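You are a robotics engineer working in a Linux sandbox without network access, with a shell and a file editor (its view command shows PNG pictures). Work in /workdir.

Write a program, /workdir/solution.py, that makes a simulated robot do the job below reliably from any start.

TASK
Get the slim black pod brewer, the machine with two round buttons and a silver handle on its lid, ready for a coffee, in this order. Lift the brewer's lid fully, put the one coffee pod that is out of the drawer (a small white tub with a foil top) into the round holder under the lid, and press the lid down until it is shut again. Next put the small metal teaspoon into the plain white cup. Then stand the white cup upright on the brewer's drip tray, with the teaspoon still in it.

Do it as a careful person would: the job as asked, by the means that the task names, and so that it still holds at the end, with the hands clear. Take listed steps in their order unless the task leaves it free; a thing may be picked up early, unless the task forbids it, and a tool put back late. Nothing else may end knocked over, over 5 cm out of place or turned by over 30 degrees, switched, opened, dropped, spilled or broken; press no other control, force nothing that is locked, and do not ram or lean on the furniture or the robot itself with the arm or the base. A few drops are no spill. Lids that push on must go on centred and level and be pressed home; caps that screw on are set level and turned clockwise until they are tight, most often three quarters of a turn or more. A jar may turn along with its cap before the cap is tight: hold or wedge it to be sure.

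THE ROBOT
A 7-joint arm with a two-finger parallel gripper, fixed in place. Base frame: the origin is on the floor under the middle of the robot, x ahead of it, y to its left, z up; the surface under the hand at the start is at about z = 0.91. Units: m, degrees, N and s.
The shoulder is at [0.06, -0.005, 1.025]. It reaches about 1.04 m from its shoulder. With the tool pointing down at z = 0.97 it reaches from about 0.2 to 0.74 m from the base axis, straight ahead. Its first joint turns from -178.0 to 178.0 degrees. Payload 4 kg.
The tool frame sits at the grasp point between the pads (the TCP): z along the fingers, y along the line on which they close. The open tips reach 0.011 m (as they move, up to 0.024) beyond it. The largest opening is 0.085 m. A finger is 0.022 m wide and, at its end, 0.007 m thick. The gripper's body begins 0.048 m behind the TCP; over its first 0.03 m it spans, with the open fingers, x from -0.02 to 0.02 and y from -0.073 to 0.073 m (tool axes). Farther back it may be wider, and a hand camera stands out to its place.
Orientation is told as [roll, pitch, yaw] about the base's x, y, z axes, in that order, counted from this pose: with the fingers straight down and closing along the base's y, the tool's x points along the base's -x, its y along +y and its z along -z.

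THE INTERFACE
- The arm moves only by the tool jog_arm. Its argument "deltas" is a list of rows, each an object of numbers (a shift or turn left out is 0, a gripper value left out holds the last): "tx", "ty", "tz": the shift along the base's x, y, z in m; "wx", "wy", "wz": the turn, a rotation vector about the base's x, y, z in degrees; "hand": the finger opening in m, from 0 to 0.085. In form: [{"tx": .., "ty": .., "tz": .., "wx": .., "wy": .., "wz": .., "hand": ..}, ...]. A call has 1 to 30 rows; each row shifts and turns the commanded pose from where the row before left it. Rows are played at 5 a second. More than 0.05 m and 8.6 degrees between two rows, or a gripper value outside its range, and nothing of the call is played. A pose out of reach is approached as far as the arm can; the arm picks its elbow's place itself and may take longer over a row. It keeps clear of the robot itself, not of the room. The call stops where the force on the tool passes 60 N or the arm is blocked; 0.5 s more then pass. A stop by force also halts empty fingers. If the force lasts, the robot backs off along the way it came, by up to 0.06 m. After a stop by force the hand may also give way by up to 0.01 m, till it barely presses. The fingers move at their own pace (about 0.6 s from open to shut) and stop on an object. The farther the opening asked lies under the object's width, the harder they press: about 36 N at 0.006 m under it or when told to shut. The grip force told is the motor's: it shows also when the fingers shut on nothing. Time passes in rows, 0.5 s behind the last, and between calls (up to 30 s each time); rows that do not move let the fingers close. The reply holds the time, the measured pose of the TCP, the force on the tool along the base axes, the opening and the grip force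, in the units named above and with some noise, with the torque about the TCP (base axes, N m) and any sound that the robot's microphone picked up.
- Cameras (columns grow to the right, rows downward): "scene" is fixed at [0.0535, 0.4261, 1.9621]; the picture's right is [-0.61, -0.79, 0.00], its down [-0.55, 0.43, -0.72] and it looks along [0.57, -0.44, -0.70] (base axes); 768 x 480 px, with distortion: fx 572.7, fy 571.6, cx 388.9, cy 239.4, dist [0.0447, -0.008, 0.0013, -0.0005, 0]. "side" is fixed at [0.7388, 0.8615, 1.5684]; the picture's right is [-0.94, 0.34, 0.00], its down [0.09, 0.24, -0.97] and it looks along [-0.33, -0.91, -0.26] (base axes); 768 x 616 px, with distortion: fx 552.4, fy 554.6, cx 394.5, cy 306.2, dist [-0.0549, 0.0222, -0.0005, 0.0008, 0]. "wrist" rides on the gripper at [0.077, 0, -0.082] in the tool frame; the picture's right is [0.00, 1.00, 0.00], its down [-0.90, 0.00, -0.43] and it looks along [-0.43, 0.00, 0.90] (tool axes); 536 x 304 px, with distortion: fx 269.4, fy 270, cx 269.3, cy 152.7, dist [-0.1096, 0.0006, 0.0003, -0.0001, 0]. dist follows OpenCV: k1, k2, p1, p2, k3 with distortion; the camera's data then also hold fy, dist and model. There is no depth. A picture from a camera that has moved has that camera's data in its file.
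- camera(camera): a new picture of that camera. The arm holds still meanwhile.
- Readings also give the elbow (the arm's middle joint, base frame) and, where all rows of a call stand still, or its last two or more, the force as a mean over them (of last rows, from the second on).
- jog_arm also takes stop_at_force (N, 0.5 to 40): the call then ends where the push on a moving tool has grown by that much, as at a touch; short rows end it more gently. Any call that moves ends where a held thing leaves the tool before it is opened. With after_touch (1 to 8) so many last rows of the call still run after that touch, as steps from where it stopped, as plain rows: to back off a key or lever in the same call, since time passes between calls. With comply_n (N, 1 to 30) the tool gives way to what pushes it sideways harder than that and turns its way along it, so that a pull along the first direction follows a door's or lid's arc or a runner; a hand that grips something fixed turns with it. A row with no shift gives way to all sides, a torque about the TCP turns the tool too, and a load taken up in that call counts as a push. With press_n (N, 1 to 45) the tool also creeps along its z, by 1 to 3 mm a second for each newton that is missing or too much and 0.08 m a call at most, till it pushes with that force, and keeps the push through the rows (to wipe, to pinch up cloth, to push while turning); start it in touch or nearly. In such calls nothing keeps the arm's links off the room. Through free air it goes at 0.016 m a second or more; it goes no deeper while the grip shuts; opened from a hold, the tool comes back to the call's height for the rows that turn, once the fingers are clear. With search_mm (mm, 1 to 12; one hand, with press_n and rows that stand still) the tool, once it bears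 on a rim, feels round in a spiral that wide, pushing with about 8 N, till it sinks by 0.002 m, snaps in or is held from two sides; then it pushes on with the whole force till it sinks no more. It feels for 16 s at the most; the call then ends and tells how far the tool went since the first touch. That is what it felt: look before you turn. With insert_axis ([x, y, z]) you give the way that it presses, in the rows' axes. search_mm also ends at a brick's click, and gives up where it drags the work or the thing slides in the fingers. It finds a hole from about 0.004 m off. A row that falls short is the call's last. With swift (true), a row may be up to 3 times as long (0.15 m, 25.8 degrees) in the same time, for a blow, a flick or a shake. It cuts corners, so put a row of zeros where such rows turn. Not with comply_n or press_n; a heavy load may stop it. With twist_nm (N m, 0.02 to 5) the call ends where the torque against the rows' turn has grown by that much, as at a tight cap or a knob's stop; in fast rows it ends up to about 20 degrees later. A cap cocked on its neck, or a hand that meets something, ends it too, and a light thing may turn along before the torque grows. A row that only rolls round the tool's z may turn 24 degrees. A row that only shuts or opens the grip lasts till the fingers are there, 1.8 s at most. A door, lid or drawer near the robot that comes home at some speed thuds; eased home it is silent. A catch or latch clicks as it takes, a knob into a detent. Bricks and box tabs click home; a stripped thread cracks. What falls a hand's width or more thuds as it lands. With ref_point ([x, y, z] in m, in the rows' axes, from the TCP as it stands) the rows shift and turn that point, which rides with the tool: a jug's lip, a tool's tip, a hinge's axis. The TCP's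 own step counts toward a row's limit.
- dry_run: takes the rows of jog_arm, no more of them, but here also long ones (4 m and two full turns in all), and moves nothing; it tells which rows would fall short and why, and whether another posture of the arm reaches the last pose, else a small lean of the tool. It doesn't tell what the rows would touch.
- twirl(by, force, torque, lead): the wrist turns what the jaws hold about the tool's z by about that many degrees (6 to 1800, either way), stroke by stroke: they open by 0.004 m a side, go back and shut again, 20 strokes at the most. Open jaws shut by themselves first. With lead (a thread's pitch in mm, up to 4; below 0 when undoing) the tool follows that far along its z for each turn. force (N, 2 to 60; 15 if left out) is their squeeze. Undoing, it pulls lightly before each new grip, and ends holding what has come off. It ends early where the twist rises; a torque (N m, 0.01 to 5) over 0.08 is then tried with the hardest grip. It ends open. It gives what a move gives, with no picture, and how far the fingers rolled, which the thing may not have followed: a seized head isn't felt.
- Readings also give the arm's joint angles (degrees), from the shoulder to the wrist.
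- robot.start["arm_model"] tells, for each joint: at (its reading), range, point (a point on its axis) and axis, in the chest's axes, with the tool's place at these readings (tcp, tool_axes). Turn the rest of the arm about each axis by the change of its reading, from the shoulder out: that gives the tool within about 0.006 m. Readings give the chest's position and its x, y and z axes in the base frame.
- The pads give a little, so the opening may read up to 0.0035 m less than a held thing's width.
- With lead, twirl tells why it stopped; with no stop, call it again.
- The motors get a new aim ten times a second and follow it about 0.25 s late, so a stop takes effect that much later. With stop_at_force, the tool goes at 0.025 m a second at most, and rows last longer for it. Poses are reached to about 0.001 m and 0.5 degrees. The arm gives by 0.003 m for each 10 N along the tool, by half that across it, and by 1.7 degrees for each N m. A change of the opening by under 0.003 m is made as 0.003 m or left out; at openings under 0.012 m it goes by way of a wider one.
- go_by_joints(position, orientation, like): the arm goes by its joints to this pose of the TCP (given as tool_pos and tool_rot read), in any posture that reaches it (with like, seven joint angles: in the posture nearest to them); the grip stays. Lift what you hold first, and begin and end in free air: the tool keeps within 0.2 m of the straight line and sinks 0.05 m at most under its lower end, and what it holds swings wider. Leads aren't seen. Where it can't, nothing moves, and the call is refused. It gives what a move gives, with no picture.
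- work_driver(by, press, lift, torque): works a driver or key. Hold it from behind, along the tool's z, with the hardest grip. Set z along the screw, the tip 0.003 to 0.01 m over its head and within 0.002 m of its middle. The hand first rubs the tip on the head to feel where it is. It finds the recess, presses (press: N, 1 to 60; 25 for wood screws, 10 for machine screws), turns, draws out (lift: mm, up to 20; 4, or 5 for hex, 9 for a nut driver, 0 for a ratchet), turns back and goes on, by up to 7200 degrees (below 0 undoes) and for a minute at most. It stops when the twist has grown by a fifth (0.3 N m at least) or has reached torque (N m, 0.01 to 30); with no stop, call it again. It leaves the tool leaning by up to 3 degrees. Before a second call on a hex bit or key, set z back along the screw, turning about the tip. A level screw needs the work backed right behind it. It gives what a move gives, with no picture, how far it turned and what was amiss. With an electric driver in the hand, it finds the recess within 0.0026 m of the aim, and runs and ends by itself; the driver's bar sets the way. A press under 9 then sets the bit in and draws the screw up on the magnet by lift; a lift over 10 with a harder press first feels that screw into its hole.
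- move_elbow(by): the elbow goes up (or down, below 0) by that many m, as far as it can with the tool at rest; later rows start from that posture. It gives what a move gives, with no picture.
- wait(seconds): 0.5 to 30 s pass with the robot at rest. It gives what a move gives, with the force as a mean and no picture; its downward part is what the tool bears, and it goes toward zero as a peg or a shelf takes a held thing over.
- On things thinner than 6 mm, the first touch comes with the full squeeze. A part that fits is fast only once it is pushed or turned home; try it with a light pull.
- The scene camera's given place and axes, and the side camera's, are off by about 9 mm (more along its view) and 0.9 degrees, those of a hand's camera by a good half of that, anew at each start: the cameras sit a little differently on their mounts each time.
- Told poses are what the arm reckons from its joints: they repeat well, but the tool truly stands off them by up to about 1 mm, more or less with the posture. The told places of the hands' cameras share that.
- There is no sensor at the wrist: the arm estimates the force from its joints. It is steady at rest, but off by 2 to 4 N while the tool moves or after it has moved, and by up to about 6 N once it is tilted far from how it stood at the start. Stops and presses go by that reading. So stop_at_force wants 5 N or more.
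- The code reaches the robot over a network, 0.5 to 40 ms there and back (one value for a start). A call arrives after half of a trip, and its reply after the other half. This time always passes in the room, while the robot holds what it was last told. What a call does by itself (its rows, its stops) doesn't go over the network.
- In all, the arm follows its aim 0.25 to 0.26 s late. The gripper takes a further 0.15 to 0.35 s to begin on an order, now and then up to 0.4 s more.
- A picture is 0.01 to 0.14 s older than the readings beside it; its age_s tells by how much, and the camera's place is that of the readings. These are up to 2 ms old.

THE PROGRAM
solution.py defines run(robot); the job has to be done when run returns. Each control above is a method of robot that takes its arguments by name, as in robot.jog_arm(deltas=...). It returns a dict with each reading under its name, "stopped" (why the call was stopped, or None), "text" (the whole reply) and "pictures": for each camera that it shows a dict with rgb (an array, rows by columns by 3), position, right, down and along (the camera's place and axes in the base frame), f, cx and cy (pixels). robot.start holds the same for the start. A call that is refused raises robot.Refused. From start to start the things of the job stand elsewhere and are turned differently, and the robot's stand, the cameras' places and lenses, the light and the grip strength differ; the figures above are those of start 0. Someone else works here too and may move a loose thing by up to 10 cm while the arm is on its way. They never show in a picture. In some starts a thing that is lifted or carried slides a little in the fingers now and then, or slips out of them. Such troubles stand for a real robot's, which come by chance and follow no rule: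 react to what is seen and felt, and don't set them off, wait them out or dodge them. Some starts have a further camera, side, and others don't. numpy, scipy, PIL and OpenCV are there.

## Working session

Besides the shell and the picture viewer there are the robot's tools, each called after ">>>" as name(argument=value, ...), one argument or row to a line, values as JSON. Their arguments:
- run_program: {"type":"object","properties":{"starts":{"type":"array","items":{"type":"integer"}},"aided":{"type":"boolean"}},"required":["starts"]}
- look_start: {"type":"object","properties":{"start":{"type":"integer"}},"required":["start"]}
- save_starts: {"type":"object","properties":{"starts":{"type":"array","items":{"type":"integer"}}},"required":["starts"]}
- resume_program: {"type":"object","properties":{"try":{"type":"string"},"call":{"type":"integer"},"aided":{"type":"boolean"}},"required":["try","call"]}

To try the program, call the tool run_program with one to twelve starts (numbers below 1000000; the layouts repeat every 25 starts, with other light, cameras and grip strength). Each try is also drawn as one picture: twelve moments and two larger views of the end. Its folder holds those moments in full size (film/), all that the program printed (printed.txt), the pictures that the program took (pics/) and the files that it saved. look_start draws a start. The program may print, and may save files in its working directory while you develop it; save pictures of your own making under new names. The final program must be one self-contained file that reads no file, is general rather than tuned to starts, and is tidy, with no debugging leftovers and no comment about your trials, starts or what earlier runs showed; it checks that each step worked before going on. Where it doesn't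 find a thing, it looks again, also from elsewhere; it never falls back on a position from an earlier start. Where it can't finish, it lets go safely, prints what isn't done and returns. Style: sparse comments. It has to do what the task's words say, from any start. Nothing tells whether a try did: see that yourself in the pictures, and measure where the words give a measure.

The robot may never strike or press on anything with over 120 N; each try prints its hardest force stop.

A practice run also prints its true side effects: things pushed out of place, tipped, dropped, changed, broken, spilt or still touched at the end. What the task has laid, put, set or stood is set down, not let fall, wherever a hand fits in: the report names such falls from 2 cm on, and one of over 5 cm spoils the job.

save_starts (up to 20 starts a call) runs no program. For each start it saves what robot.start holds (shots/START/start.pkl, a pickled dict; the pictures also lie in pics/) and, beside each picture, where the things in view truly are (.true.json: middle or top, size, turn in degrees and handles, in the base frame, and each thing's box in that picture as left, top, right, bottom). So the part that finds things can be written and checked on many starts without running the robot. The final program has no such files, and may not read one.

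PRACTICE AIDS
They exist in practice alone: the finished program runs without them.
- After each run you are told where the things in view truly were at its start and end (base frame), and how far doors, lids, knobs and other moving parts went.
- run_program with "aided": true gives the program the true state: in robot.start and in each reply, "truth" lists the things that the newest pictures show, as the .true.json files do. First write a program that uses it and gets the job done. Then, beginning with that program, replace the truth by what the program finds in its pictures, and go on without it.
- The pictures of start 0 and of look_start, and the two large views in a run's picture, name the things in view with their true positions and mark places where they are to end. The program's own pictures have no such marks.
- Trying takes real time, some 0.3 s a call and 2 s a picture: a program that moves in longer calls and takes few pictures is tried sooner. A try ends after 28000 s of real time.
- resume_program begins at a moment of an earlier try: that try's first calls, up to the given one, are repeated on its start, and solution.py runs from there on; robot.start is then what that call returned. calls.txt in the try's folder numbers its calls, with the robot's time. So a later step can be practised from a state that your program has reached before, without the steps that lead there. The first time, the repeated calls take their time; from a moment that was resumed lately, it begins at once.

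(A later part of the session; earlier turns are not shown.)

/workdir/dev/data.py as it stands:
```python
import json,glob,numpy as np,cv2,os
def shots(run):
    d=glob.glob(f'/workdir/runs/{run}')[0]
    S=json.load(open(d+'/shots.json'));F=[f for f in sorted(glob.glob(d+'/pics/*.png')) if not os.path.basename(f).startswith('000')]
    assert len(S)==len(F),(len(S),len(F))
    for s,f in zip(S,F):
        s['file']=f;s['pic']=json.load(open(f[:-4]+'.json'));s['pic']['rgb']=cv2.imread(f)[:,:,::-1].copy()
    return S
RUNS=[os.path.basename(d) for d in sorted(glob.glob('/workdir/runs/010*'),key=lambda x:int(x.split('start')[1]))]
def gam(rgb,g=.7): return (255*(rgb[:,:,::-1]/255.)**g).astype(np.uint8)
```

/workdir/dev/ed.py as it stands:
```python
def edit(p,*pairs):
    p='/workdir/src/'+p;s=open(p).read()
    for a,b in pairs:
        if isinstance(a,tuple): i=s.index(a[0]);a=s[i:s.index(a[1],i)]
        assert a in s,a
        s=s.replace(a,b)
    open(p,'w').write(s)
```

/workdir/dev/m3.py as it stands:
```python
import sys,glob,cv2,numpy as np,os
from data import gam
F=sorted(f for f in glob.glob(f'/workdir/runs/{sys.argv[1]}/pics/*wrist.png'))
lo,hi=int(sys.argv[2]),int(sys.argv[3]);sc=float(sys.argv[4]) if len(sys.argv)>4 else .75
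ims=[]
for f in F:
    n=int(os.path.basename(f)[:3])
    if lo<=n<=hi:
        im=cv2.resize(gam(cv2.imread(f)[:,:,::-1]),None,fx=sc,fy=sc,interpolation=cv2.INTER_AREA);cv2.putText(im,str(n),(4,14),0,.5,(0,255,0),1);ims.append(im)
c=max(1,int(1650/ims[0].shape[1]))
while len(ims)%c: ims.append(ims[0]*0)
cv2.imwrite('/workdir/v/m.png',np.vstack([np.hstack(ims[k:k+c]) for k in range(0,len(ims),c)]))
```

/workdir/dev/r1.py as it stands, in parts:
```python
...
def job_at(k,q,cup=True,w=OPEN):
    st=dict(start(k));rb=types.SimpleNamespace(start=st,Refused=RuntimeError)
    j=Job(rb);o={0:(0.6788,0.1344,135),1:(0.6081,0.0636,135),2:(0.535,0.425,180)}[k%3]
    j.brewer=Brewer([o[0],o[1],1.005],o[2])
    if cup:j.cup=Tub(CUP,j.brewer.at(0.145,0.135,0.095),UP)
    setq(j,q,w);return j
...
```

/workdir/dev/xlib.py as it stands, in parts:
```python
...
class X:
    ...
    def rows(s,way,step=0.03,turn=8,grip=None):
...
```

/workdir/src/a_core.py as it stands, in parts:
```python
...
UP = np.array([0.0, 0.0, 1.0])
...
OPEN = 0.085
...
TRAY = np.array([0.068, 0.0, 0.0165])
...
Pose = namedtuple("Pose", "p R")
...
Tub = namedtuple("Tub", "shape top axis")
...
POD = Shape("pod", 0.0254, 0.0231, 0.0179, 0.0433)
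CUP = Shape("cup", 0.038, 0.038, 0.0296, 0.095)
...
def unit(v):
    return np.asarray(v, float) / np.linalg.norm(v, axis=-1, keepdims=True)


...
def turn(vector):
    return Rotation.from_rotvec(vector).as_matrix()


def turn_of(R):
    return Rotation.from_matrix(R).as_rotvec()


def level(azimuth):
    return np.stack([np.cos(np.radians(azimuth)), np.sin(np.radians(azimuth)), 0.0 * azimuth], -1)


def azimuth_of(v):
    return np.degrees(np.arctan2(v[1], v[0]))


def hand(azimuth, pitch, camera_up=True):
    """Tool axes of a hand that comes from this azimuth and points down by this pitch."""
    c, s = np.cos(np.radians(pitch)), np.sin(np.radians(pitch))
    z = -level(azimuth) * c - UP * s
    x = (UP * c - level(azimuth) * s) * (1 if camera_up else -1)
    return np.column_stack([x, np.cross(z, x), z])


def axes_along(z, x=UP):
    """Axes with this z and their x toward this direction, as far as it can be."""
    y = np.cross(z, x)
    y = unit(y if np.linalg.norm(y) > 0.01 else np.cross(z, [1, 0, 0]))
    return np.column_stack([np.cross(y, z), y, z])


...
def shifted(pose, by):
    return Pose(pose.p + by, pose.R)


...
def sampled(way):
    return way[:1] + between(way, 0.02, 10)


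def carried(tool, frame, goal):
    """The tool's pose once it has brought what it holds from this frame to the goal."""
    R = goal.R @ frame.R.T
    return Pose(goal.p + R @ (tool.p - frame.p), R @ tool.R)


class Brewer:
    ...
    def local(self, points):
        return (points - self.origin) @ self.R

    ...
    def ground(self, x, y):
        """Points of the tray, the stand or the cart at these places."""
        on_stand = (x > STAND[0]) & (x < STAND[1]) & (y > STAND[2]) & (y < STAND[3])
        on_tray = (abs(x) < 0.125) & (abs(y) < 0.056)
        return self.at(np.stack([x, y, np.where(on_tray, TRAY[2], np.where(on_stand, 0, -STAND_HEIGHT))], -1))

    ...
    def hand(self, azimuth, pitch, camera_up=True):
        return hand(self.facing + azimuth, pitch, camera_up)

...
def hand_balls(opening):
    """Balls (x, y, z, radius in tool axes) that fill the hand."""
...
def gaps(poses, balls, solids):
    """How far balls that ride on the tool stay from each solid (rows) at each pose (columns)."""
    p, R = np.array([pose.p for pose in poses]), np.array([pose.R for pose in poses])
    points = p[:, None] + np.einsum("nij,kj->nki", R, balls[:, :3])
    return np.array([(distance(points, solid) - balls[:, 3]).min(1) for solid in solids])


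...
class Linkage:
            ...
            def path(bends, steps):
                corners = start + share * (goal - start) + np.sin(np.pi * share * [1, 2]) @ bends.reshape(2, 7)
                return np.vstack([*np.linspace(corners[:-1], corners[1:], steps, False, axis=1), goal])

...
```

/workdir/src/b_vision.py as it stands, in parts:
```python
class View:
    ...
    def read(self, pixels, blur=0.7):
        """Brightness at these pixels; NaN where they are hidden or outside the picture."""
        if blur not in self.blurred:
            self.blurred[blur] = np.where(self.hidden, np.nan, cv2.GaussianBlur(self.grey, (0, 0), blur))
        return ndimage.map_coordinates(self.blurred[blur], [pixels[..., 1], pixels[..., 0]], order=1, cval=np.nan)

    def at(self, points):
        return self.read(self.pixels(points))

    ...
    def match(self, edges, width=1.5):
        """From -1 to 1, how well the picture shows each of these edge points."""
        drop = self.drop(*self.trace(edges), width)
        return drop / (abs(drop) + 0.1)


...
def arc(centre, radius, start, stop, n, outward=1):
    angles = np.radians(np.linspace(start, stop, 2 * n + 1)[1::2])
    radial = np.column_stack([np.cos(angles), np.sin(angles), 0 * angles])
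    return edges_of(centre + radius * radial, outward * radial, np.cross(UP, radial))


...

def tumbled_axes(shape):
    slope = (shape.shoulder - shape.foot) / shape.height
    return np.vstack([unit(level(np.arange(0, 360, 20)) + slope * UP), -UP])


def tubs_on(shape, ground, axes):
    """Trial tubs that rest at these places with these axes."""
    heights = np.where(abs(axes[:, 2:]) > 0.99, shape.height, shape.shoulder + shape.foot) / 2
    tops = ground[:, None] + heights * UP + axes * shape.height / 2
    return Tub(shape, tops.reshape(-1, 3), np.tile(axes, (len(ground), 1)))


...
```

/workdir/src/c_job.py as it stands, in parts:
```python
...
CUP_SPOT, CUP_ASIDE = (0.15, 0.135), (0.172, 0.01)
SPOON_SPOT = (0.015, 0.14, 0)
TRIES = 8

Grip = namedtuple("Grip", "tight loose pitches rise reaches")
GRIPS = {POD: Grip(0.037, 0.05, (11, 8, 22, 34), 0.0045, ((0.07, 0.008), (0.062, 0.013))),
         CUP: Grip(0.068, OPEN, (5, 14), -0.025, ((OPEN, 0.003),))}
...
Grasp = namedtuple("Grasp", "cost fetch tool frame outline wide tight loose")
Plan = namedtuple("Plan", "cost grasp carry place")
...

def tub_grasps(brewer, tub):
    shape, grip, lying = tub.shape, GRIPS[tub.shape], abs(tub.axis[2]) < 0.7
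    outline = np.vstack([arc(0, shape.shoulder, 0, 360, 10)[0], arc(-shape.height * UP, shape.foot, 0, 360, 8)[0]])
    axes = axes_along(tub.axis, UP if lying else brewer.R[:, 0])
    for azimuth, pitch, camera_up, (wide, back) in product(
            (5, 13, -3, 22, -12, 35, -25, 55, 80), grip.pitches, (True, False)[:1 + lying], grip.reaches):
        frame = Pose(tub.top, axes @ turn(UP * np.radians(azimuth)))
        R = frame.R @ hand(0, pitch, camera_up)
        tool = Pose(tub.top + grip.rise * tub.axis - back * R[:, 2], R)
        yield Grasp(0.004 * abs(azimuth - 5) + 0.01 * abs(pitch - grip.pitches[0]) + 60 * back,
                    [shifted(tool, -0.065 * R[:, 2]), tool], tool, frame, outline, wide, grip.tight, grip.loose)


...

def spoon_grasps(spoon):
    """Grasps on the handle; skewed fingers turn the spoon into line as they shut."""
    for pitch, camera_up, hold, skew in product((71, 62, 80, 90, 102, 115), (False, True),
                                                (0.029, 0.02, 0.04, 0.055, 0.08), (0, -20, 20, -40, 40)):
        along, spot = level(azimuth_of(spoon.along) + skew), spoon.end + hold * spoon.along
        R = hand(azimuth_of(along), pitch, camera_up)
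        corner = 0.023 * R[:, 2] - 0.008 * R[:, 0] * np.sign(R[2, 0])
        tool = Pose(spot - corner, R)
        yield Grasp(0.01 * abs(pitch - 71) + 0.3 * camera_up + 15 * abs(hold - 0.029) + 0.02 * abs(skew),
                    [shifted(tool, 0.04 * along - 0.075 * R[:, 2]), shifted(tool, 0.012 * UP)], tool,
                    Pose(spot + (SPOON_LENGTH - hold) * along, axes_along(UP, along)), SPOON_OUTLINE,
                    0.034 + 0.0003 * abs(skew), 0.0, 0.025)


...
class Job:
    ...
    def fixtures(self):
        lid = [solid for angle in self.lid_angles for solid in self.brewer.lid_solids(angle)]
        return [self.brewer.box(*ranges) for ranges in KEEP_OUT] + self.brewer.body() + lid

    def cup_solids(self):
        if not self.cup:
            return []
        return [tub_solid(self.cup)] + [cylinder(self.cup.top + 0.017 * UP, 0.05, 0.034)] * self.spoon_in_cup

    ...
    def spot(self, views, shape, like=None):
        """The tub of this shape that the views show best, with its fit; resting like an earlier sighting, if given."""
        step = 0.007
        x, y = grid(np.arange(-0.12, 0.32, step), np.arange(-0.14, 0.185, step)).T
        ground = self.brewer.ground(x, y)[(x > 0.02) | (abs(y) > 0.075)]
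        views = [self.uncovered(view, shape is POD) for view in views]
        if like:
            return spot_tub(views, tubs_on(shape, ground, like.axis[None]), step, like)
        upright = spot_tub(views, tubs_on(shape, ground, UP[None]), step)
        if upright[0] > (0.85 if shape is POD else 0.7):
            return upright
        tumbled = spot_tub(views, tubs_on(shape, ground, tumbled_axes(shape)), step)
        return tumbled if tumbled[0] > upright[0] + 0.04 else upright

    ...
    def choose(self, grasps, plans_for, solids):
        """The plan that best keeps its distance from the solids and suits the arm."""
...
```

```bash
cd /workdir; grep -A8 'grip jog.* w 0.04[0-4]' runs/0{15,16,21,22}_*/log.txt | grep -E 'grip jog|roast|feel jog|follow jog' | cut -c1-110 | sed 's/runs.//; s/.log.txt//' | head -130
```

```text
021_start1250:    grip jog 39.2 [0.099 0.001 0.066] w 0.0415 F [-8. -0. -5.] q [  57.   42.    8.
021_start1250-    follow jog 42.7 [ 0.037 -0.024  0.074] w 0.0415 F [ -8.  -1. -10.] q [  48.   3
021_start1250-        * dark roast pod [ 0.029 -0.028  0.046] 20 1
021_start1250-    feel jog 45.0 [ 0.037 -0.024  0.066] w 0.0415 F [-8. -2. -6.] q [  48.   35.   
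021_start1250-        * dark roast pod [ 0.029 -0.028  0.038] 20 0
021_start1250:    grip jog 70.7 [0.082 0.    0.067] w 0.0424 F [-7.  1. -5.] q [  54.   41.    8.
021_start1250-        * dark roast pod [0.074 0.    0.038] 16 0
021_start1250-    follow jog 76.2 [0.071 0.003 0.318] w 0.0424 F [-8.  0. -5.] q [ 53.  26.   9. 
021_start1250-        * dark roast pod [0.063 0.002 0.289] 16 0
021_start1250-    feel jog 82.3 [0.073 0.001 0.267] w 0.0424 F [-6. -0. -4.] q [  54.   28.    9.
021_start1250-        * dark roast pod [0.065 0.    0.238] 16 0
021_start1250-        * dark roast pod [0.064 0.001 0.224] 13 0
021_start1302:    grip jog 56.8 [0.099 0.    0.068] w 0.0417 F [-2. -2.  4.] q [  60.   34.  -27.
021_start1302-        * dark roast pod [ 0.09  -0.001  0.038] 1 0
021_start1302-    follow jog 61.9 [0.175 0.006 0.055] w 0.0417 F [-0.  0. 37.] q [ 84.  45.  -9. 
021_start1302-        * dark roast pod [0.166 0.035 0.051] 0 83
021_start1325:    grip jog 36.1 [0.098 0.002 0.066] w 0.0416 F [-1.  3.  3.] q [  56.   40.    8.
021_start1325-        * dark roast pod [0.09  0.001 0.038] 0 0
021_start1325-    follow jog 38.7 [0.175 0.001 0.146] w 0.0416 F [-1.  2.  2.] q [  63.   39.    
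021_start1325-        * dark roast pod [0.167 0.001 0.118] -5 0
021_start1325-        * dark roast pod [0.174 0.017 0.027] 67 8
021_start1325-        * dark roast pod [0.193 0.018 0.022] 50 0
021_start1325:    grip jog 59.6 [0.201 0.019 0.051] w 0.0419 F [-1.  3.  3.] q [  66.   42.    5.
021_start1325-        * dark roast pod [0.192 0.018 0.022] 50 0
021_start1325-    follow jog 64.5 [0.071 0.002 0.319] w 0.0419 F [-1.  3.  1.] q [ 54.  27.  10. 
021_start1325-        * dark roast pod [0.063 0.001 0.29 ] 50 1
021_start1325-    feel jog 70.7 [0.071 0.002 0.267] w 0.0419 F [-1.  4.  3.] q [  54.   28.   10.
021_start1325-        * dark roast pod [0.063 0.001 0.238] 50 0
021_start1325-        * dark roast pod [0.064 0.    0.224] 46 0
021_start1351:    grip jog 50.6 [0.098 0.001 0.067] w 0.0416 F [-1. -0.  1.] q [  54.   31.    2.
021_start1351-        * dark roast pod [ 0.089 -0.     0.038] 0 0
021_start1351-    follow jog 53.9 [0.166 0.    0.226] w 0.0416 F [ 0. -1.  1.] q [  62.   22.    
021_start1351-        * dark roast pod [0.158 0.001 0.197] -5 0
021_start1351-        * dark roast pod [ 0.204 -0.045  0.029] -77 58
021_start1351-        * dark roast pod [ 0.264 -0.049 -0.06 ] -134 178
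021_start1400:    grip jog 43.4 [0.1   0.    0.066] w 0.0416 F [ 0. -3.  4.] q [  55.   41.    5.
021_start1400-        * dark roast pod [ 0.09  -0.001  0.038] 0 0
021_start1400-    follow jog 46.5 [0.137 0.    0.071] w 0.0416 F [ 1. -1.  4.] q [  58.   44.    
021_start1400-        * dark roast pod [0.127 0.001 0.043] -4 1
021_start1400-        * dark roast pod [ 0.125 -0.002  0.038] 0 0
021_start1400-    follow jog 50.4 [0.25  0.111 0.151] w 0.0504 F [ 2. -2.  3.] q [  71.   25.   -
021_start1400:    grip jog 64.7 [ 0.135 -0.002  0.066] w 0.0416 F [ 2. -0.  4.] q [  58.   42.   
021_start1400-        * dark roast pod [ 0.126 -0.003  0.038] 0 0
021_start1400-    follow jog 69.8 [0.072 0.    0.316] w 0.0416 F [ 1. -1.  3.] q [ 52.  27.   6. 
021_start1400-        * dark roast pod [ 0.063 -0.001  0.288] 0 0
021_start1400-    feel jog 76.1 [ 0.073 -0.     0.266] w 0.0416 F [2. 0. 4.] q [  52.   28.    6.
021_start1400-        * dark roast pod [ 0.064 -0.001  0.238] 0 1
021_start1400-        * dark roast pod [0.065 0.    0.224] 4 0
022_start101:    grip jog 60.3 [0.097 0.001 0.067] w 0.0416 F [-1.  1.  1.] q [  54.   32.    2. 
022_start101-        * dark roast pod [0.09  0.001 0.038] 0 0
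022_start101-    follow jog 65.6 [0.071 0.001 0.319] w 0.0416 F [0. 0. 1.] q [ 52.  13.   4.  86.
022_start101-        * dark roast pod [0.062 0.    0.29 ] 0 1
022_start101-    feel jog 71.8 [0.071 0.001 0.267] w 0.0416 F [-0.  2.  1.] q [  52.   15.    3. 
022_start101-        * dark roast pod [ 0.063 -0.001  0.238] 1 0
022_start101-        * dark roast pod [ 0.063 -0.001  0.224] 8 0
022_start102:    grip jog 56.3 [0.097 0.    0.067] w 0.0416 F [-1.  1. -0.] q [  60.   35.  -27. 
022_start102-        * dark roast pod [ 0.09  -0.001  0.038] 0 0
022_start102-    follow jog 59.0 [0.178 0.    0.172] w 0.0373 F [ 2.  1. -2.] q [  66.   24.  -33
022_start102-        * dark roast pod [0.165 0.003 0.022] 9 0
022_start102:    grip jog 79.9 [0.173 0.004 0.053] w 0.0413 F [ 0.  2. -1.] q [  72.   35.  -26. 
022_start102-        * dark roast pod [0.164 0.003 0.022] 9 0
022_start102-    follow jog 82.1 [0.176 0.002 0.198] w 0.0347 F [ 0.  1. -2.] q [  69.   20.  -28
022_start102-        * dark roast pod [ 0.11  -0.001  0.037] 92 90
022_start102-        * dark roast pod [ 0.111 -0.001  0.036] 93 90
022_start103:    grip jog 41.2 [ 0.097 -0.001  0.068] w 0.0416 F [2. 3. 0.] q [  56.   40.    8. 
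022_start103-        * dark roast pod [ 0.09  -0.001  0.038] 0 0
022_start103-    follow jog 46.5 [ 0.073 -0.     0.319] w 0.0416 F [ 1.  3. -2.] q [ 54.  26.  10
022_start103-        * dark roast pod [0.066 0.    0.289] 0 0
022_start103-    feel jog 52.8 [ 0.073 -0.     0.268] w 0.0416 F [2. 1. 2.] q [  54.   28.   10. 
022_start103-        * dark roast pod [ 0.066 -0.001  0.238] 0 0
022_start103-        * dark roast pod [ 0.066 -0.001  0.224] 2 0
022_start104:    grip jog 52.6 [0.098 0.001 0.067] w 0.0416 F [ 1.  2. -0.] q [  54.   32.    2. 
022_start104-        * dark roast pod [ 0.089 -0.     0.038] 0 0
022_start104-    follow jog 56.2 [0.176 0.002 0.27 ] w 0.0371 F [2. 2. 0.] q [  63.   17.   -1.  
022_start104-        * dark roast pod [0.166 0.04  0.022] 45 88
022_start104-        * dark roast pod [0.173 0.043 0.02 ] 46 90
022_start106:    grip jog 60.2 [ 0.034 -0.009  0.066] w 0.0420 F [-2. -0.  0.] q [  49.   42.    
022_start106-        * dark roast pod [ 0.025 -0.01   0.038] -1 0
022_start106-    follow jog 66.3 [0.073 0.    0.319] w 0.0420 F [-1. -0.  0.] q [ 52.  27.   6.  
022_start106-        * dark roast pod [0.065 0.    0.291] -1 1
022_start106-    feel jog 72.6 [0.073 0.    0.267] w 0.0420 F [-1. -0.  2.] q [  53.   28.    6. 
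022_start106-        * dark roast pod [0.065 0.    0.238] -1 1
022_start106-        * dark roast pod [0.065 0.001 0.224] 4 0
022_start108:    grip jog 53.7 [0.099 0.001 0.069] w 0.0415 F [-0.  0. -1.] q [  64.   33.  -21. 
022_start108-        * dark roast pod [ 0.09  -0.     0.038] 0 0
022_start108-    follow jog 59.0 [0.071 0.001 0.319] w 0.0415 F [-1. -0. -2.] q [ 59.  15. -22.  
022_start108-        * dark roast pod [ 0.062 -0.     0.289] 0 0
022_start108-    feel jog 65.3 [0.072 0.001 0.267] w 0.0415 F [ 0.  2. -0.] q [  59.   16.  -21. 
022_start108-        * dark roast pod [ 0.063 -0.     0.236] 0 1
022_start108-        * dark roast pod [ 0.066 -0.     0.224] 6 0
```

```bash
cd /workdir; cat > dev/sl.py <<'P'
import glob,re,numpy as np
num=lambda s:np.array([float(x) for x in s.split()])
for f in sorted(glob.glob('/workdir/runs/*/log.txt')):
    L=open(f).read().split('\n');tcp=None;w=None;rows=[]
    for l in L:
        m=re.match(r'\s+(\w+) (jog|go_) ([\d.]+) \[(.*?)\] w ([\d.]+)',l)
        if m: tcp=num(m[4]);w=float(m[5]);t=m[3]
        m=re.match(r'\s+\* dark roast pod \[(.*?)\] (\S+) (\S+)',l)
        if m and w and .039<w<.046 and tcp is not None:
            d=num(m[1])-tcp
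            if np.linalg.norm(d)<.06: rows.append((t,(d*1000).round().astype(int).tolist(),int(float(m[3])),w))
    if rows and (max(r[2] for r in rows)>2 or np.ptp([r[1][2] for r in rows])>2): print(f.split('/')[-2],rows[:5])
P
python dev/sl.py; ls runs/*/log.txt | wc -l; grep -B12 -A3 'left the tool' runs/010_start12/log.txt runs/010_start9/log.txt | cut -c1-200 | head -50
```

```text
013_start1 [('44.1', [-9, -1, -29], 0, 0.0416), ('64.6', [-9, 0, -30], 0, 0.0406), ('69.9', [-13, 0, -29], 15, 0.0413), ('74.8', [-10, 0, -31], 5, 0.0406), ('77.2', [-10, -1, -31], 5, 0.0406)]
021_start1302 [('56.8', [-9, -1, -30], 0, 0.0417), ('61.9', [-9, 29, -4], 83, 0.0417)]
62
runs/010_start12/log.txt-home 71.4 [0.155 0.007 0.283] w 0.0 17.2 q [ 56.  17.   0.  79.  71.  80. -93.] stopped in row 12: the force on the tool changed by as much as was asked; the commanded pose no
runs/010_start12/log.txt-away 73.2 [0.2  0.03 0.31] w 0.0851 0.0 q [ 61.  15.  -2.  76.  70.  88. -91.]   lid -0.0
runs/010_start12/log.txt-swing spoonlook True cost 0.18 want [  62.   17.    0.   87.   57.   97. -111.] 74.9 [0.2  0.12 0.19] w 0.0851 0.1 q [  61.   17.   -1.   87.   57.   97. -111.]   lid -0.0
runs/010_start12/log.txt-spoonlook2 76.5 [0.1  0.15 0.17] w 0.0851 0.1 q [  49.   11.    3.   94.   55.   82. -103.]   lid -0.0
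runs/010_start12/log.txt-swing prespoon True cost 0.43 want [  -1.   20.   -0.   72.  -12.   77. -133.] 82.7 [0.014 0.122 0.11 ] w 0.0356 0.1 q [   0.   20.    2.   71.  -13.   77. -132.]   lid -0.0
runs/010_start12/log.txt-spoon 84.4 [0.015 0.095 0.037] w 0.0356 0.0 q [   3.   24.    2.   80.  -14.   65. -131.]   lid -0.0
runs/010_start12/log.txt-touch 87.1 [0.015 0.096 0.025] w 0.0356 0.6 q [   3.   24.    2.   81.  -14.   63. -131.] stopped in row 10: the force on the tool changed by as much as was asked; the command
runs/010_start12/log.txt-up 87.8 [0.015 0.095 0.026] w 0.0356 0.1 q [   3.   24.    2.   81.  -14.   63. -131.]   lid -0.0
runs/010_start12/log.txt-grip 88.9 [0.014 0.095 0.026] w 0.0099 26.5 q [   3.   24.    2.   81.  -14.   63. -131.]   lid -0.0
runs/010_start12/log.txt-       teaspoon [0.015 0.135 0.003] 0 0 in tool [0.045 0.    0.011]
runs/010_start12/log.txt-lift 89.9 [0.016 0.096 0.054] w 0.0099 26.3 q [   3.   23.    3.   77.  -14.   68. -132.]   lid -0.0
runs/010_start12/log.txt-       teaspoon [0.016 0.135 0.03 ] 0 0 in tool [0.044 0.    0.012]
runs/010_start12/log.txt:carry 91.3 [0.014 0.126 0.124] w 0.0 21.9 q [   1.   20.    4.   69.  -14.   80. -131.] stopped in row 4: the held thing left the tool; the commanded pose is now the measured 
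runs/010_start12/log.txt-       teaspoon [0.008 0.153 0.002] 175 179 in tool [ 0.062 -0.006  0.109]
--
runs/010_start9/log.txt-under 12.6 [0.158 0.007 0.233] w 0.0 35.4 q [  63.   27.    6.   94.   89.   87. -121.]   lid 0.0
runs/010_start9/log.txt-lift 17.3 [0.071 0.006 0.405] w 0.0 35.7 q [ 54.  18.   8.  75.  88.  76. -92.]   lid 0.0
runs/010_start9/log.txt-back 19.6 [0.168 0.02  0.33 ] w 0.0848 0.2 q [ 58.  23.   2.  57.  65.  96. -82.]   lid 80.0
runs/010_start9/log.txt-swing podlook True cost 0.26 want [  64.   38.   -0.   84.   72.   95. -124.] 22.5 [0.211 0.01  0.12 ] w 0.0848 0.0 q [  65.   38.    2.   84.   72.   94. -124.]   lid 80.0
runs/010_start9/log.txt-prepod 23.7 [0.156 0.005 0.079] w 0.07 0.1 q [  59.   40.    3.   89.   75.   87. -130.]   lid 80.0
runs/010_start9/log.txt-pod 25.1 [0.098 0.001 0.066] w 0.07 0.1 q [  54.   41.    4.   91.   78.   81. -131.]   lid 80.0
runs/010_start9/log.txt-grip 26.9 [0.098 0.001 0.066] w 0.0416 17.5 q [  54.   40.    4.   91.   78.   81. -131.]   lid 80.0
runs/010_start9/log.txt-       dark roast pod [0.09  0.001 0.038] 0 0 in tool [-0.026 -0.     0.014]
runs/010_start9/log.txt-carry 27.7 [0.098 0.001 0.079] w 0.0416 17.0 q [  54.   39.    4.   90.   78.   81. -129.]   lid 80.0
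runs/010_start9/log.txt-       dark roast pod [ 0.09  -0.001  0.051] 0 0 in tool [-0.026 -0.001  0.014]
runs/010_start9/log.txt-carry 29.0 [0.182 0.008 0.096] w 0.0416 17.1 q [  62.   39.    2.   88.   73.   90. -127.]   lid 80.0
runs/010_start9/log.txt-       dark roast pod [0.173 0.006 0.068] 0 0 in tool [-0.025 -0.001  0.014]
runs/010_start9/log.txt:carry 31.4 [0.172 0.    0.317] w 0.0364 0.1 q [ 62.  30.   4.  61.  75.  97. -92.] stopped in row 9: the held thing left the tool; the commanded pose is now the measured one th
runs/010_start9/log.txt-       dark roast pod [ 0.163 -0.001  0.025] 9 6 in tool [-0.283 -0.001  0.071]
runs/010_start9/log.txt-       dark roast pod [ 0.158 -0.006  0.024] 10 3 in tool [-0.283 -0.005  0.076]
runs/010_start9/log.txt-       dark roast pod [ 0.156 -0.008  0.022] 10 0 in tool [-0.285 -0.007  0.078]
```

```bash
cd /workdir/dev; python m3.py 022_start104 11 15 1; ls ../runs/022_start104/pics | head -30
```

```text
000_scene.json
000_scene.png
000_side.json
000_side.png
000_wrist.json
000_wrist.png
001_scene.json
001_scene.png
006_wrist.json
006_wrist.png
009_wrist.json
009_wrist.png
011_wrist.json
011_wrist.png
013_wrist.json
013_wrist.png
023_wrist.json
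023_wrist.png
027_wrist.json
027_wrist.png
033_wrist.json
033_wrist.png
038_wrist.json
038_wrist.png
040_wrist.json
040_wrist.png
049_wrist.json
049_wrist.png
053_wrist.json
053_wrist.png
```

```bash
cd /workdir/dev; ls ../runs/021_start1351/pics | grep wrist.png | head -24 | tr '\n' ' '; sed -n '/^load_pod/,/!!/p' ../runs/021_start1351/log.txt | grep -E 'pic|spot_tub|!!' | head -32 | cut -c1-110; python m3.py 021_start1351 45 85 1
```

```text
000_wrist.png 006_wrist.png 008_wrist.png 011_wrist.png 013_wrist.png 023_wrist.png 027_wrist.png 033_wrist.png 038_wrist.png 040_wrist.png 049_wrist.png 056_wrist.png 060_wrist.png 063_wrist.png 066_wrist.png 068_wrist.png 072_wrist.png 076_wrist.png 078_wrist.png 081_wrist.png 083_wrist.png 086_wrist.png 088_wrist.png 092_wrist.png     pic 10 wrist
    pic 11 wrist
  = spot_tub 0.735 cup([0.146 0.136 0.049] [0. 0. 1.])
  = spot_tub 0.174 pod([ 0.005 -0.146 -0.062] [0. 0. 1.])
  = spot_tub 0.275 pod([ 0.    -0.14  -0.062] [-0.88 -0.46  0.12])
    pic 12 wrist
  = spot_tub 0.144 pod([ 0.013 -0.14  -0.062] [0. 0. 1.])
  = spot_tub 0.302 pod([ 0.016 -0.139 -0.063] [-0.96 -0.26  0.12])
    pic 13 wrist
  = spot_tub 0.182 pod([ 0.036 -0.15  -0.062] [0. 0. 1.])
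  = spot_tub 0.274 pod([ 0.038 -0.145 -0.063] [ 0.25 -0.96  0.12])
    pic 14 wrist
  = spot_tub 0.283 pod([ 0.271 -0.033 -0.062] [0. 0. 1.])
  = spot_tub 0.549 pod([ 0.264 -0.049 -0.062] [ 0.  0. -1.])
    pic 15 wrist
  = spot_tub 0.225 pod([ 0.272 -0.048 -0.062] [0. 0. 1.])
  = spot_tub 0.534 pod([ 0.264 -0.048 -0.062] [ 0.  0. -1.])
  !! load_pod Failed('the pod is not in sight')
    pic 17 wrist
    pic 18 wrist
  = spot_tub 0.724 cup([0.146 0.136 0.049] [0. 0. 1.])
  = spot_tub 0.168 pod([ 0.003 -0.141 -0.061] [0. 0. 1.])
  = spot_tub 0.302 pod([ 0.001 -0.14  -0.062] [-0.82 -0.55  0.12])
    pic 19 wrist
  = spot_tub 0.106 pod([ 0.011 -0.137 -0.061] [0. 0. 1.])
  = spot_tub 0.224 pod([ 0.007 -0.137 -0.062] [-0.85 -0.52  0.12])
    pic 20 wrist
  = spot_tub 0.192 pod([ 0.038 -0.151 -0.061] [0. 0. 1.])
  = spot_tub 0.252 pod([ 0.037 -0.144 -0.062] [ 0.41 -0.9   0.12])
    pic 21 wrist
  = spot_tub 0.289 pod([ 0.271 -0.033 -0.061] [0. 0. 1.])
  = spot_tub 0.515 pod([ 0.264 -0.048 -0.061] [ 0.  0. -1.])
```

View /workdir/v/m.png

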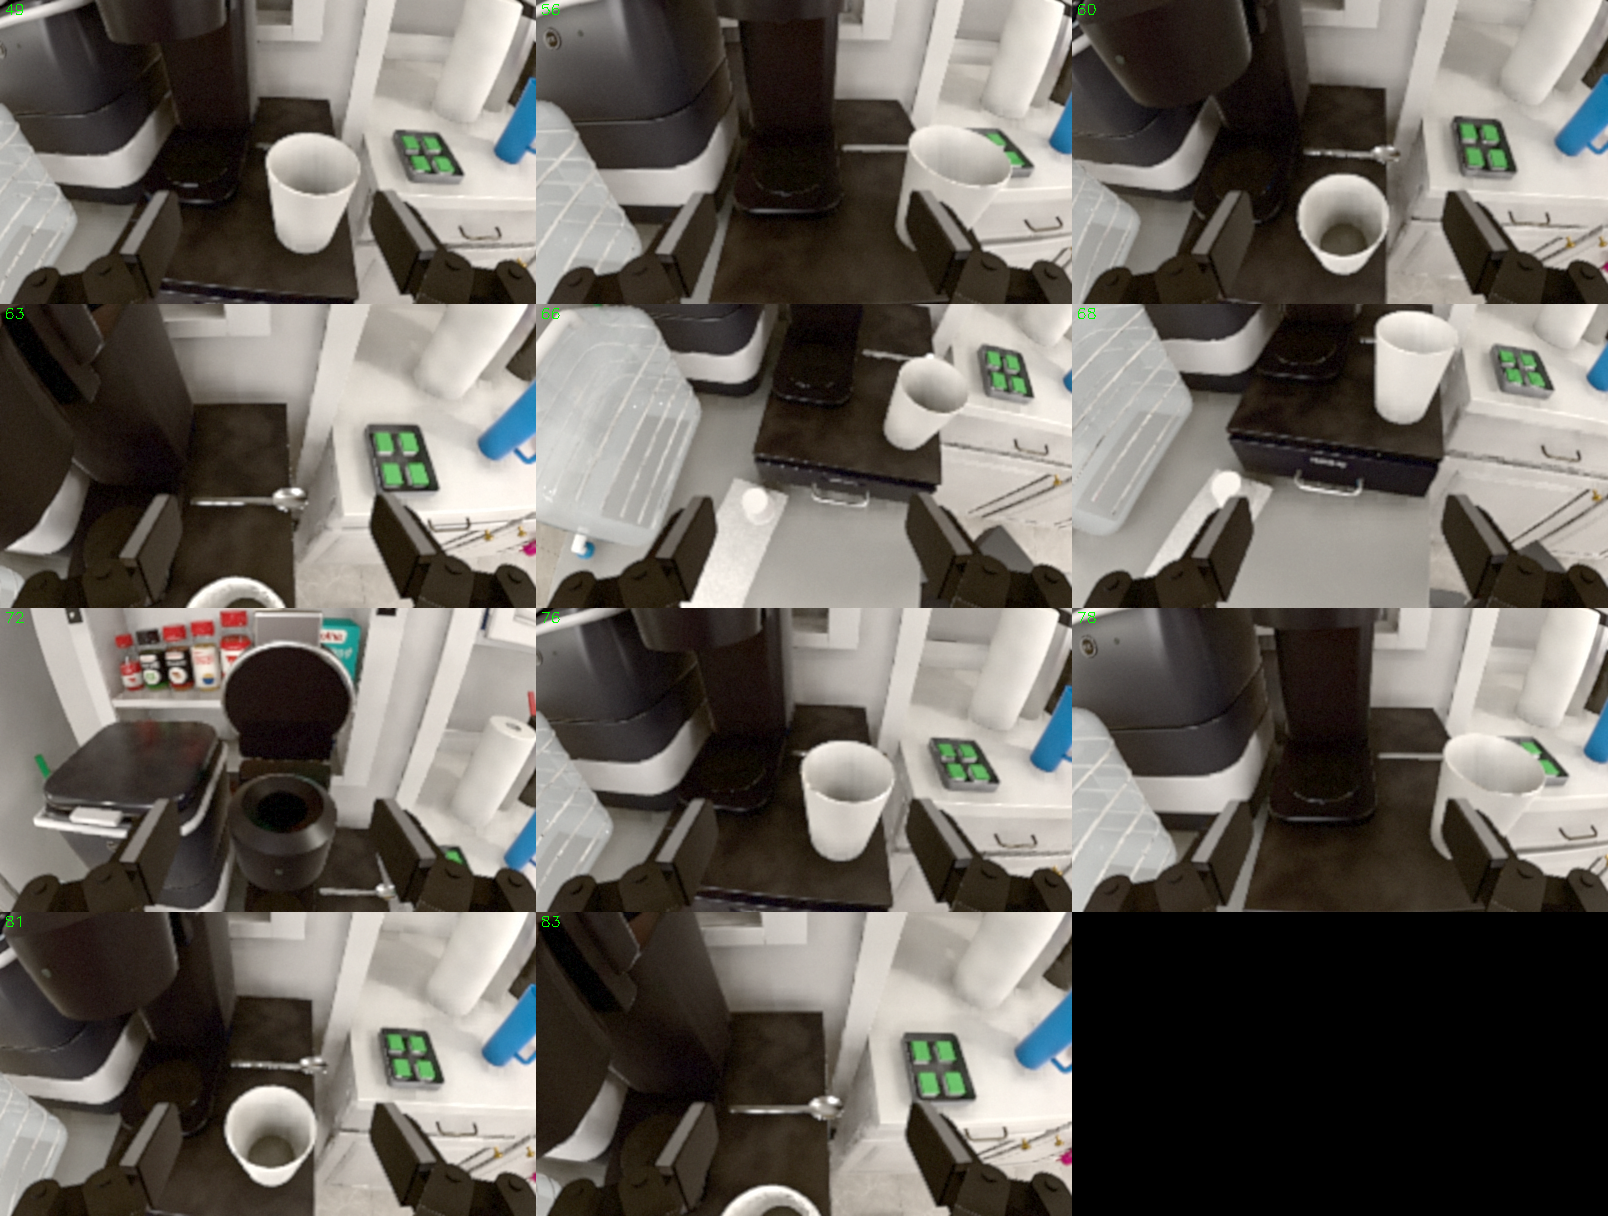

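```bash
cd /workdir/dev; python m3.py 022_start104 52 66 1; cat lib.py r1.py | head -80
```

```text
exec(''.join(open('/workdir/src/'+f).read()+'\n' for f in('a_core.py','b_vision.py','c_job.py')))
from data import *
np.set_printoptions(suppress=True,precision=4,linewidth=170)
def draw(view,pts,col=(0,255,0),im=None,sc=3,rgb=None):
    if im is None: im=cv2.resize(gam(rgb) if rgb is not None else cv2.cvtColor((255*np.clip(view.grey,0,1)**.7).astype(np.uint8),cv2.COLOR_GRAY2BGR),None,fx=sc,fy=sc,interpolation=cv2.INTER_CUBIC)
    for p in view.pixels(np.reshape(pts,(-1,3))): cv2.circle(im,tuple(((p+.5)*sc-.5).round().astype(int)),1,col,-1)
    return im
from lib import *
from geo import start,truth
import types
def job_at(k,q,cup=True,w=OPEN):
    st=dict(start(k));rb=types.SimpleNamespace(start=st,Refused=RuntimeError)
    j=Job(rb);o={0:(0.6788,0.1344,135),1:(0.6081,0.0636,135),2:(0.535,0.425,180)}[k%3]
    j.brewer=Brewer([o[0],o[1],1.005],o[2])
    if cup:j.cup=Tub(CUP,j.brewer.at(0.145,0.135,0.095),UP)
    setq(j,q,w);return j
def setq(j,q,w=None):
    p=j.arm.linkage.forward(np.array([q],float))[0][0];s=dict(j.arm.state)
    s.update({'joint angles':list(q),'tool_pos':p.p,'tool_rot':Rotation.from_matrix(p.R@TOOL_DOWN).as_euler('xyz',degrees=True)})
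    if w is not None:s['grip_width']=w
    j.arm.state=s
if __name__=='__main__':
  for k,q,cup,pl in((2,[54,2,-34,106,63,80,-105],True,AT_SPOON),(1,[2,-6,12,81,1,105,-170],False,FROM_AFAR)):
    j=job_at(k,q,cup);S=j.fixtures()+(j.cup_solids() or [j.brewer.box((*STAND,0,0.125))]);L=j.arm.linkage;b=hand_balls(OPEN)
    print('links',L.link_clearance(np.array([q]),S),gaps([j.arm.pose],b,S).T.round(3))
    print([round(distance(L.forward(np.array([q]))[1],s).min()-.06,3) for s in S+L.mast])
```

View /workdir/v/m.png

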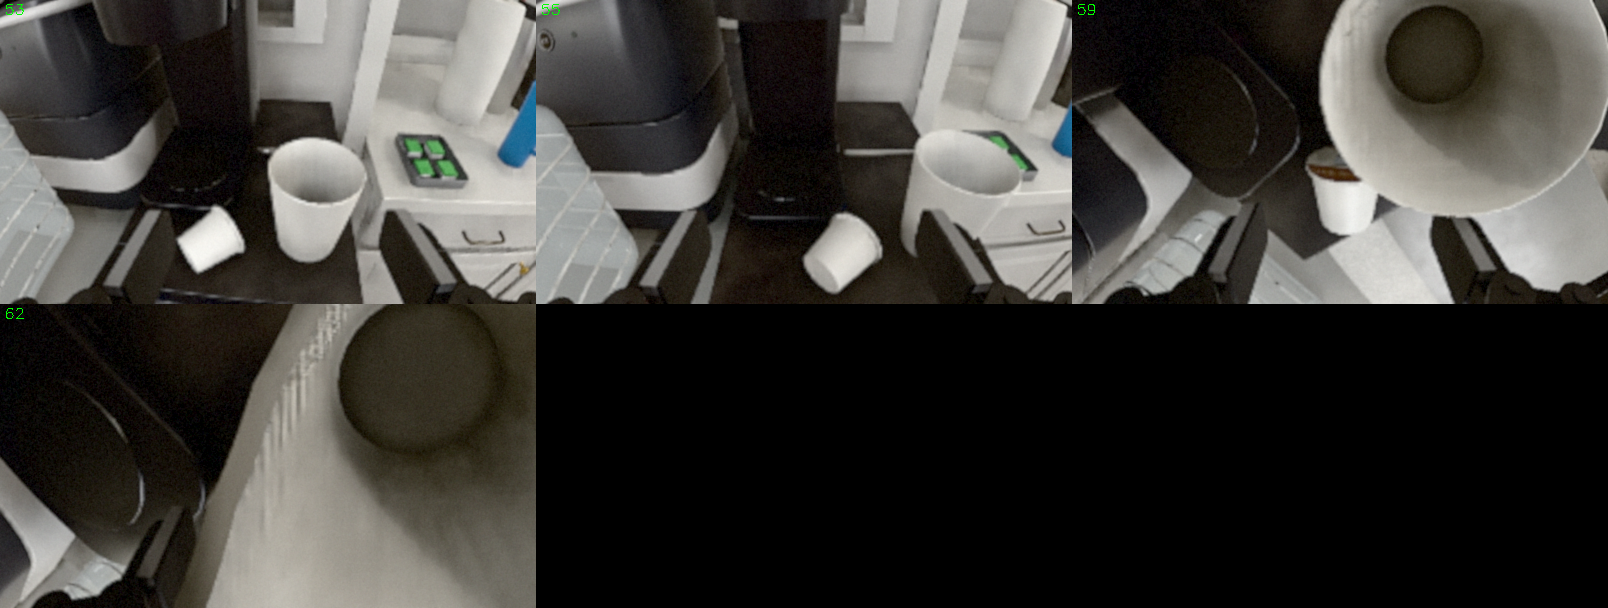

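```bash
cd /workdir; cp -r src dev/src_v2; cat dev/ed.py; cat > /tmp/e1.py <<'P'
import sys; sys.path.insert(0,'/workdir/dev')
from ed import edit
edit('c_job.py',
("GRIPS = {POD: Grip(0.037, 0.05, (11, 8, 22, 34), 0.0045, ((0.07, 0.008), (0.062, 0.013))),",
 "GRIPS = {POD: Grip(0.037, 0.05, (11, 8, 22, 34), 0.0012, ((0.07, 0.005), (0.062, 0.013))),"),
(("def tub_grasps(brewer, tub):","def spoon_grasps(spoon):"),
'''def upright(tub):
    return tub.axis[2] > 0.99


def tub_outline(shape):
    return np.vstack([arc(0, shape.shoulder, 0, 360, 10)[0], arc(-shape.height * UP, shape.foot, 0, 360, 8)[0]])


def tub_grasps(brewer, tub):
    """Grasps near the top of an upright tub."""
    grip = GRIPS[tub.shape]
    for azimuth, pitch, (wide, back) in product((5, 13, -3, 22, -12, 35, -25, 55, 80), grip.pitches, grip.reaches):
        R = brewer.hand(azimuth, pitch)
        tool = Pose(tub.top + grip.rise * UP - back * R[:, 2], R)
        yield Grasp(0.004 * abs(azimuth - 5) + 0.01 * abs(pitch - grip.pitches[0]) + 60 * back,
                    [shifted(tool, -0.065 * R[:, 2]), tool], tool, Pose(tub.top, axes_along(UP, -R[:, 2])),
                    tub_outline(tub.shape), wide, grip.tight, grip.loose)


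def tub_plans(brewer, place, above, grasp):
    """Ways to bring an upright tub this far above the place for its top."""
    frame = grasp.frame
    low = brewer.local(frame.p + grasp.outline @ frame.R.T)[:, 2].min()
    lifted = shifted(frame, max(TRAY[2] + 0.008 - low, 0.005) * UP)
    for heading, out in product((5, 25, 50), (0, max(0.17 - brewer.local(frame.p)[0], 0.02))):
        axes = brewer.R @ turn(UP * np.radians(heading))
        over = Pose(brewer.at(place + above * UP), axes)
        way = [lifted, shifted(lifted, out * brewer.R[:, 0]), shifted(over, (0.17 - place[0]) * brewer.R[:, 0]),
               over, Pose(brewer.at(place + min(above, 0.018) * UP), axes)]
        way = [carried(grasp.tool, frame, pose) for pose in way]
        yield Plan(0.004 * heading + out, grasp, way[:4], way[4:])


def stray_grasps(brewer, tub):
    """Grasps round the middle of a tub, however it rests; skewed fingers turn it into line as they shut."""
    shape, lying = tub.shape, abs(tub.axis[2]) < 0.7
    middle, width = tub.top - tub.axis * shape.height / 2, shape.shoulder + shape.foot
    sides = (0, 180) if lying and shape.height > OPEN else (0, 180, 90, 270)
    for side, skew, pitch, camera_up in product(sides, (0, -25, 25), (65, 80, 90, 50, 35, 20), (True, False)):
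        R = hand((azimuth_of(tub.axis) if lying else brewer.facing) + side + skew, pitch, camera_up)
        tool = Pose(middle - 0.008 * R[:, 2], R)
        frame = Pose(middle, axes_along(turn(UP * np.radians(skew)) @ tub.axis, -R[:, 2]))
        cost = 0.005 * abs(pitch - 65) + lying * (0.02 * abs(skew) + 0.01 * (side % 180))
        yield Grasp(cost, [shifted(tool, -0.07 * R[:, 2]), tool], tool, frame, tub_outline(shape) + shape.height / 2 * UP,
                    min(width + 0.028, OPEN), width - 0.006, min(width + 0.018, OPEN))


def righting_plans(brewer, shape, grasp):
    """Ways to stand a tub on a free spot or, failing that, to lay it there so that it can be stood up next."""
    frame = grasp.frame
    x, _, z = brewer.local(frame.p)
    lifted = shifted(frame, (max(shape.height / 2 - z, 0) + 0.025) * UP)
    clear = shifted(lifted, max(FREE_SPOTS[0][0] - x, 0) * brewer.R[:, 0])
    goals = [(3, axes_along(lying_axes(shape, brewer.facing + heading)), (shape.shoulder + shape.foot) / 2)
             for heading in LAID_HEADINGS]
    if grasp.tool.R[:, 2] @ frame.R[:, 2] < 0.05:
        goals += [(0, axes_along(UP, level(brewer.facing + heading)), shape.height / 2) for heading in (10, 45, 90, -25)]
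    for (cost, axes, height), (x, y) in product(goals, FREE_SPOTS):
        way = [lifted, clear, Pose(brewer.at(x, y, height + 0.06), axes), Pose(brewer.at(x, y, height + 0.015), axes)]
        way = [carried(grasp.tool, frame, pose) for pose in way]
        yield Plan(cost + 5 * y + 0.2 * np.linalg.norm(turn_of(axes @ frame.R.T)), grasp, way[:3], way[3:])


'''),
("SPOON_SPOT = (0.015, 0.14, 0)\n","SPOON_SPOT = (0.015, 0.14, 0)\nFREE_SPOTS = [(0.172, 0.0), (0.165, 0.12)]\nLAID_HEADINGS = (0, 45, 90, 135, 180, 225, 270, 315)\n"),
)
edit('b_vision.py',
(("def tumbled_axes(shape):","def tubs_on("),
'''def lying_axes(shape, headings):
    return unit(level(headings) + (shape.shoulder - shape.foot) / shape.height * UP)


'''))
edit('c_job.py',
("tubs_on(shape, ground, tumbled_axes(shape))","tubs_on(shape, ground, np.vstack([lying_axes(shape, np.arange(0, 360, 20)), -UP]))"))
P
python /tmp/e1.py; cat > dev/p6.py <<'P'
from lib import *
from r1 import *
from functools import partial
import time,sys
Q={0:[40,30,0,70,60,100,-100],1:[50,20,0,80,60,100,-100],2:[54,2,-34,106,63,80,-105]}
def mk(B,shape,x,y,h):
    ax=UP if h=='up' else -UP if h=='down' else lying_axes(shape,B.facing+h)
    t=tubs_on(shape,B.ground(np.array([x]),np.array([y])),ax[None]);return Tub(shape,t.top[0],t.axis[0])
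def tr(j,tub):
    B=j.brewer;sol=j.fixtures()+(j.cup_solids() if tub.shape is POD else [])
    try:
        p=j.choose(stray_grasps(B,tub),partial(righting_plans,B,tub.shape),sol);G=p.grasp;z=G.tool.R[:,2]@B.R
        ax=(p.place[0].R@G.tool.R.T@G.frame.R[:,2])@B.R
        g=np.minimum(gaps(sampled(G.fetch),hand_balls(G.wide),sol).min(1),gaps(sampled(p.carry+p.place),hand_balls(G.tight+.006),sol).min(1))
        return '%4.0f/%-2.0f%s%s%3.0f|'%(azimuth_of(-z),np.degrees(np.arcsin(-z[2])),'e' if abs(G.tool.R[:,1]@G.frame.R[:,2])>.7 else ' ','  UP' if ax[2]>.9 else '%4.0f'%azimuth_of(ax),g.min()*1000)
    except Failed as e: return '      ---      |'
if __name__=='__main__':
  shape=POD if sys.argv[2]=='pod' else CUP
  for n in map(int,sys.argv[1]):
    j=job_at(n,Q[n]);B=j.brewer;j.lid_angles=[80 if shape is POD else 0];print('layout',n);t0=time.time()
    H=[0,45,90,135,180,225,270,315,'down']
    print(' '*12,*['%15s'%h for h in H])
    for x,y in eval(sys.argv[3]):
        print('%.3f %6.3f'%(x,y),''.join(tr(j,mk(B,shape,x,y,h)) for h in H),flush=True)
    print(time.time()-t0)
P
cd dev; (python p6.py 01 pod '[(.172,0),(.172,.045)]' > /tmp/a.txt &  python p6.py 2 pod '[(.172,0),(.172,.045)]' > /tmp/b.txt; wait); cat /tmp/a.txt /tmp/b.txt
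```

```text
def edit(p,*pairs):
    p='/workdir/src/'+p;s=open(p).read()
    for a,b in pairs:
        if isinstance(a,tuple): i=s.index(a[0]);a=s[i:s.index(a[1],i)]
        assert a in s,a
        s=s.replace(a,b)
    open(p,'w').write(s)
layout 0
                           0              45              90             135             180             225             270             315            down
0.172  0.000    0/65   UP 11|  45/65   UP  3|   0/65e 135  8| 135/90   UP  3|   0/50  180 10|-135/90   UP  3|   0/65e-135  8| -20/65   UP 11|   0/50  180 11|
0.172  0.045    0/50   UP 10| 135/90e  45  3|   0/20e-135  9| 135/90   UP  3| 155/90   UP  9| -45/90e-135  3|   0/20e-135  9| -20/65   UP 11| -25/65  180 12|
59.952396631240845
layout 1
                           0              45              90             135             180             225             270             315            down
0.172  0.000    0/50   UP 10|  45/65   UP  3|   0/65e 135  8| 135/90   UP  3|   0/50  180 10|-135/90   UP  3|   0/65e-135  8| -45/80   UP  3|   0/65  180 12|
0.172  0.045    0/50   UP 10| 135/90e  45  3|   0/20e 135  9| 135/90   UP  3| 155/90   UP  9| -45/80e-135  3|   0/20e-135  9| -45/65   UP  3| -25/65  180 12|
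58.79380679130554
layout 2
                           0              45              90             135             180             225             270             315            down
0.172  0.000   -0/50   UP 10|  45/65   UP  3|  -0/65e 135  8| 135/90   UP  3|  -0/50  180 10|-135/90   UP  3|  -0/65e-135  8| -20/65   UP 11|  -0/65  180 12|
0.172  0.045   -0/50   UP 10| 135/90e  45  3|  -0/35e 135  9| 135/90   UP  3| 155/90   UP  9| -45/90e-135  3|  -0/35e-135  9| -45/80   UP  3| -25/65  180 12|
68.08416771888733
```

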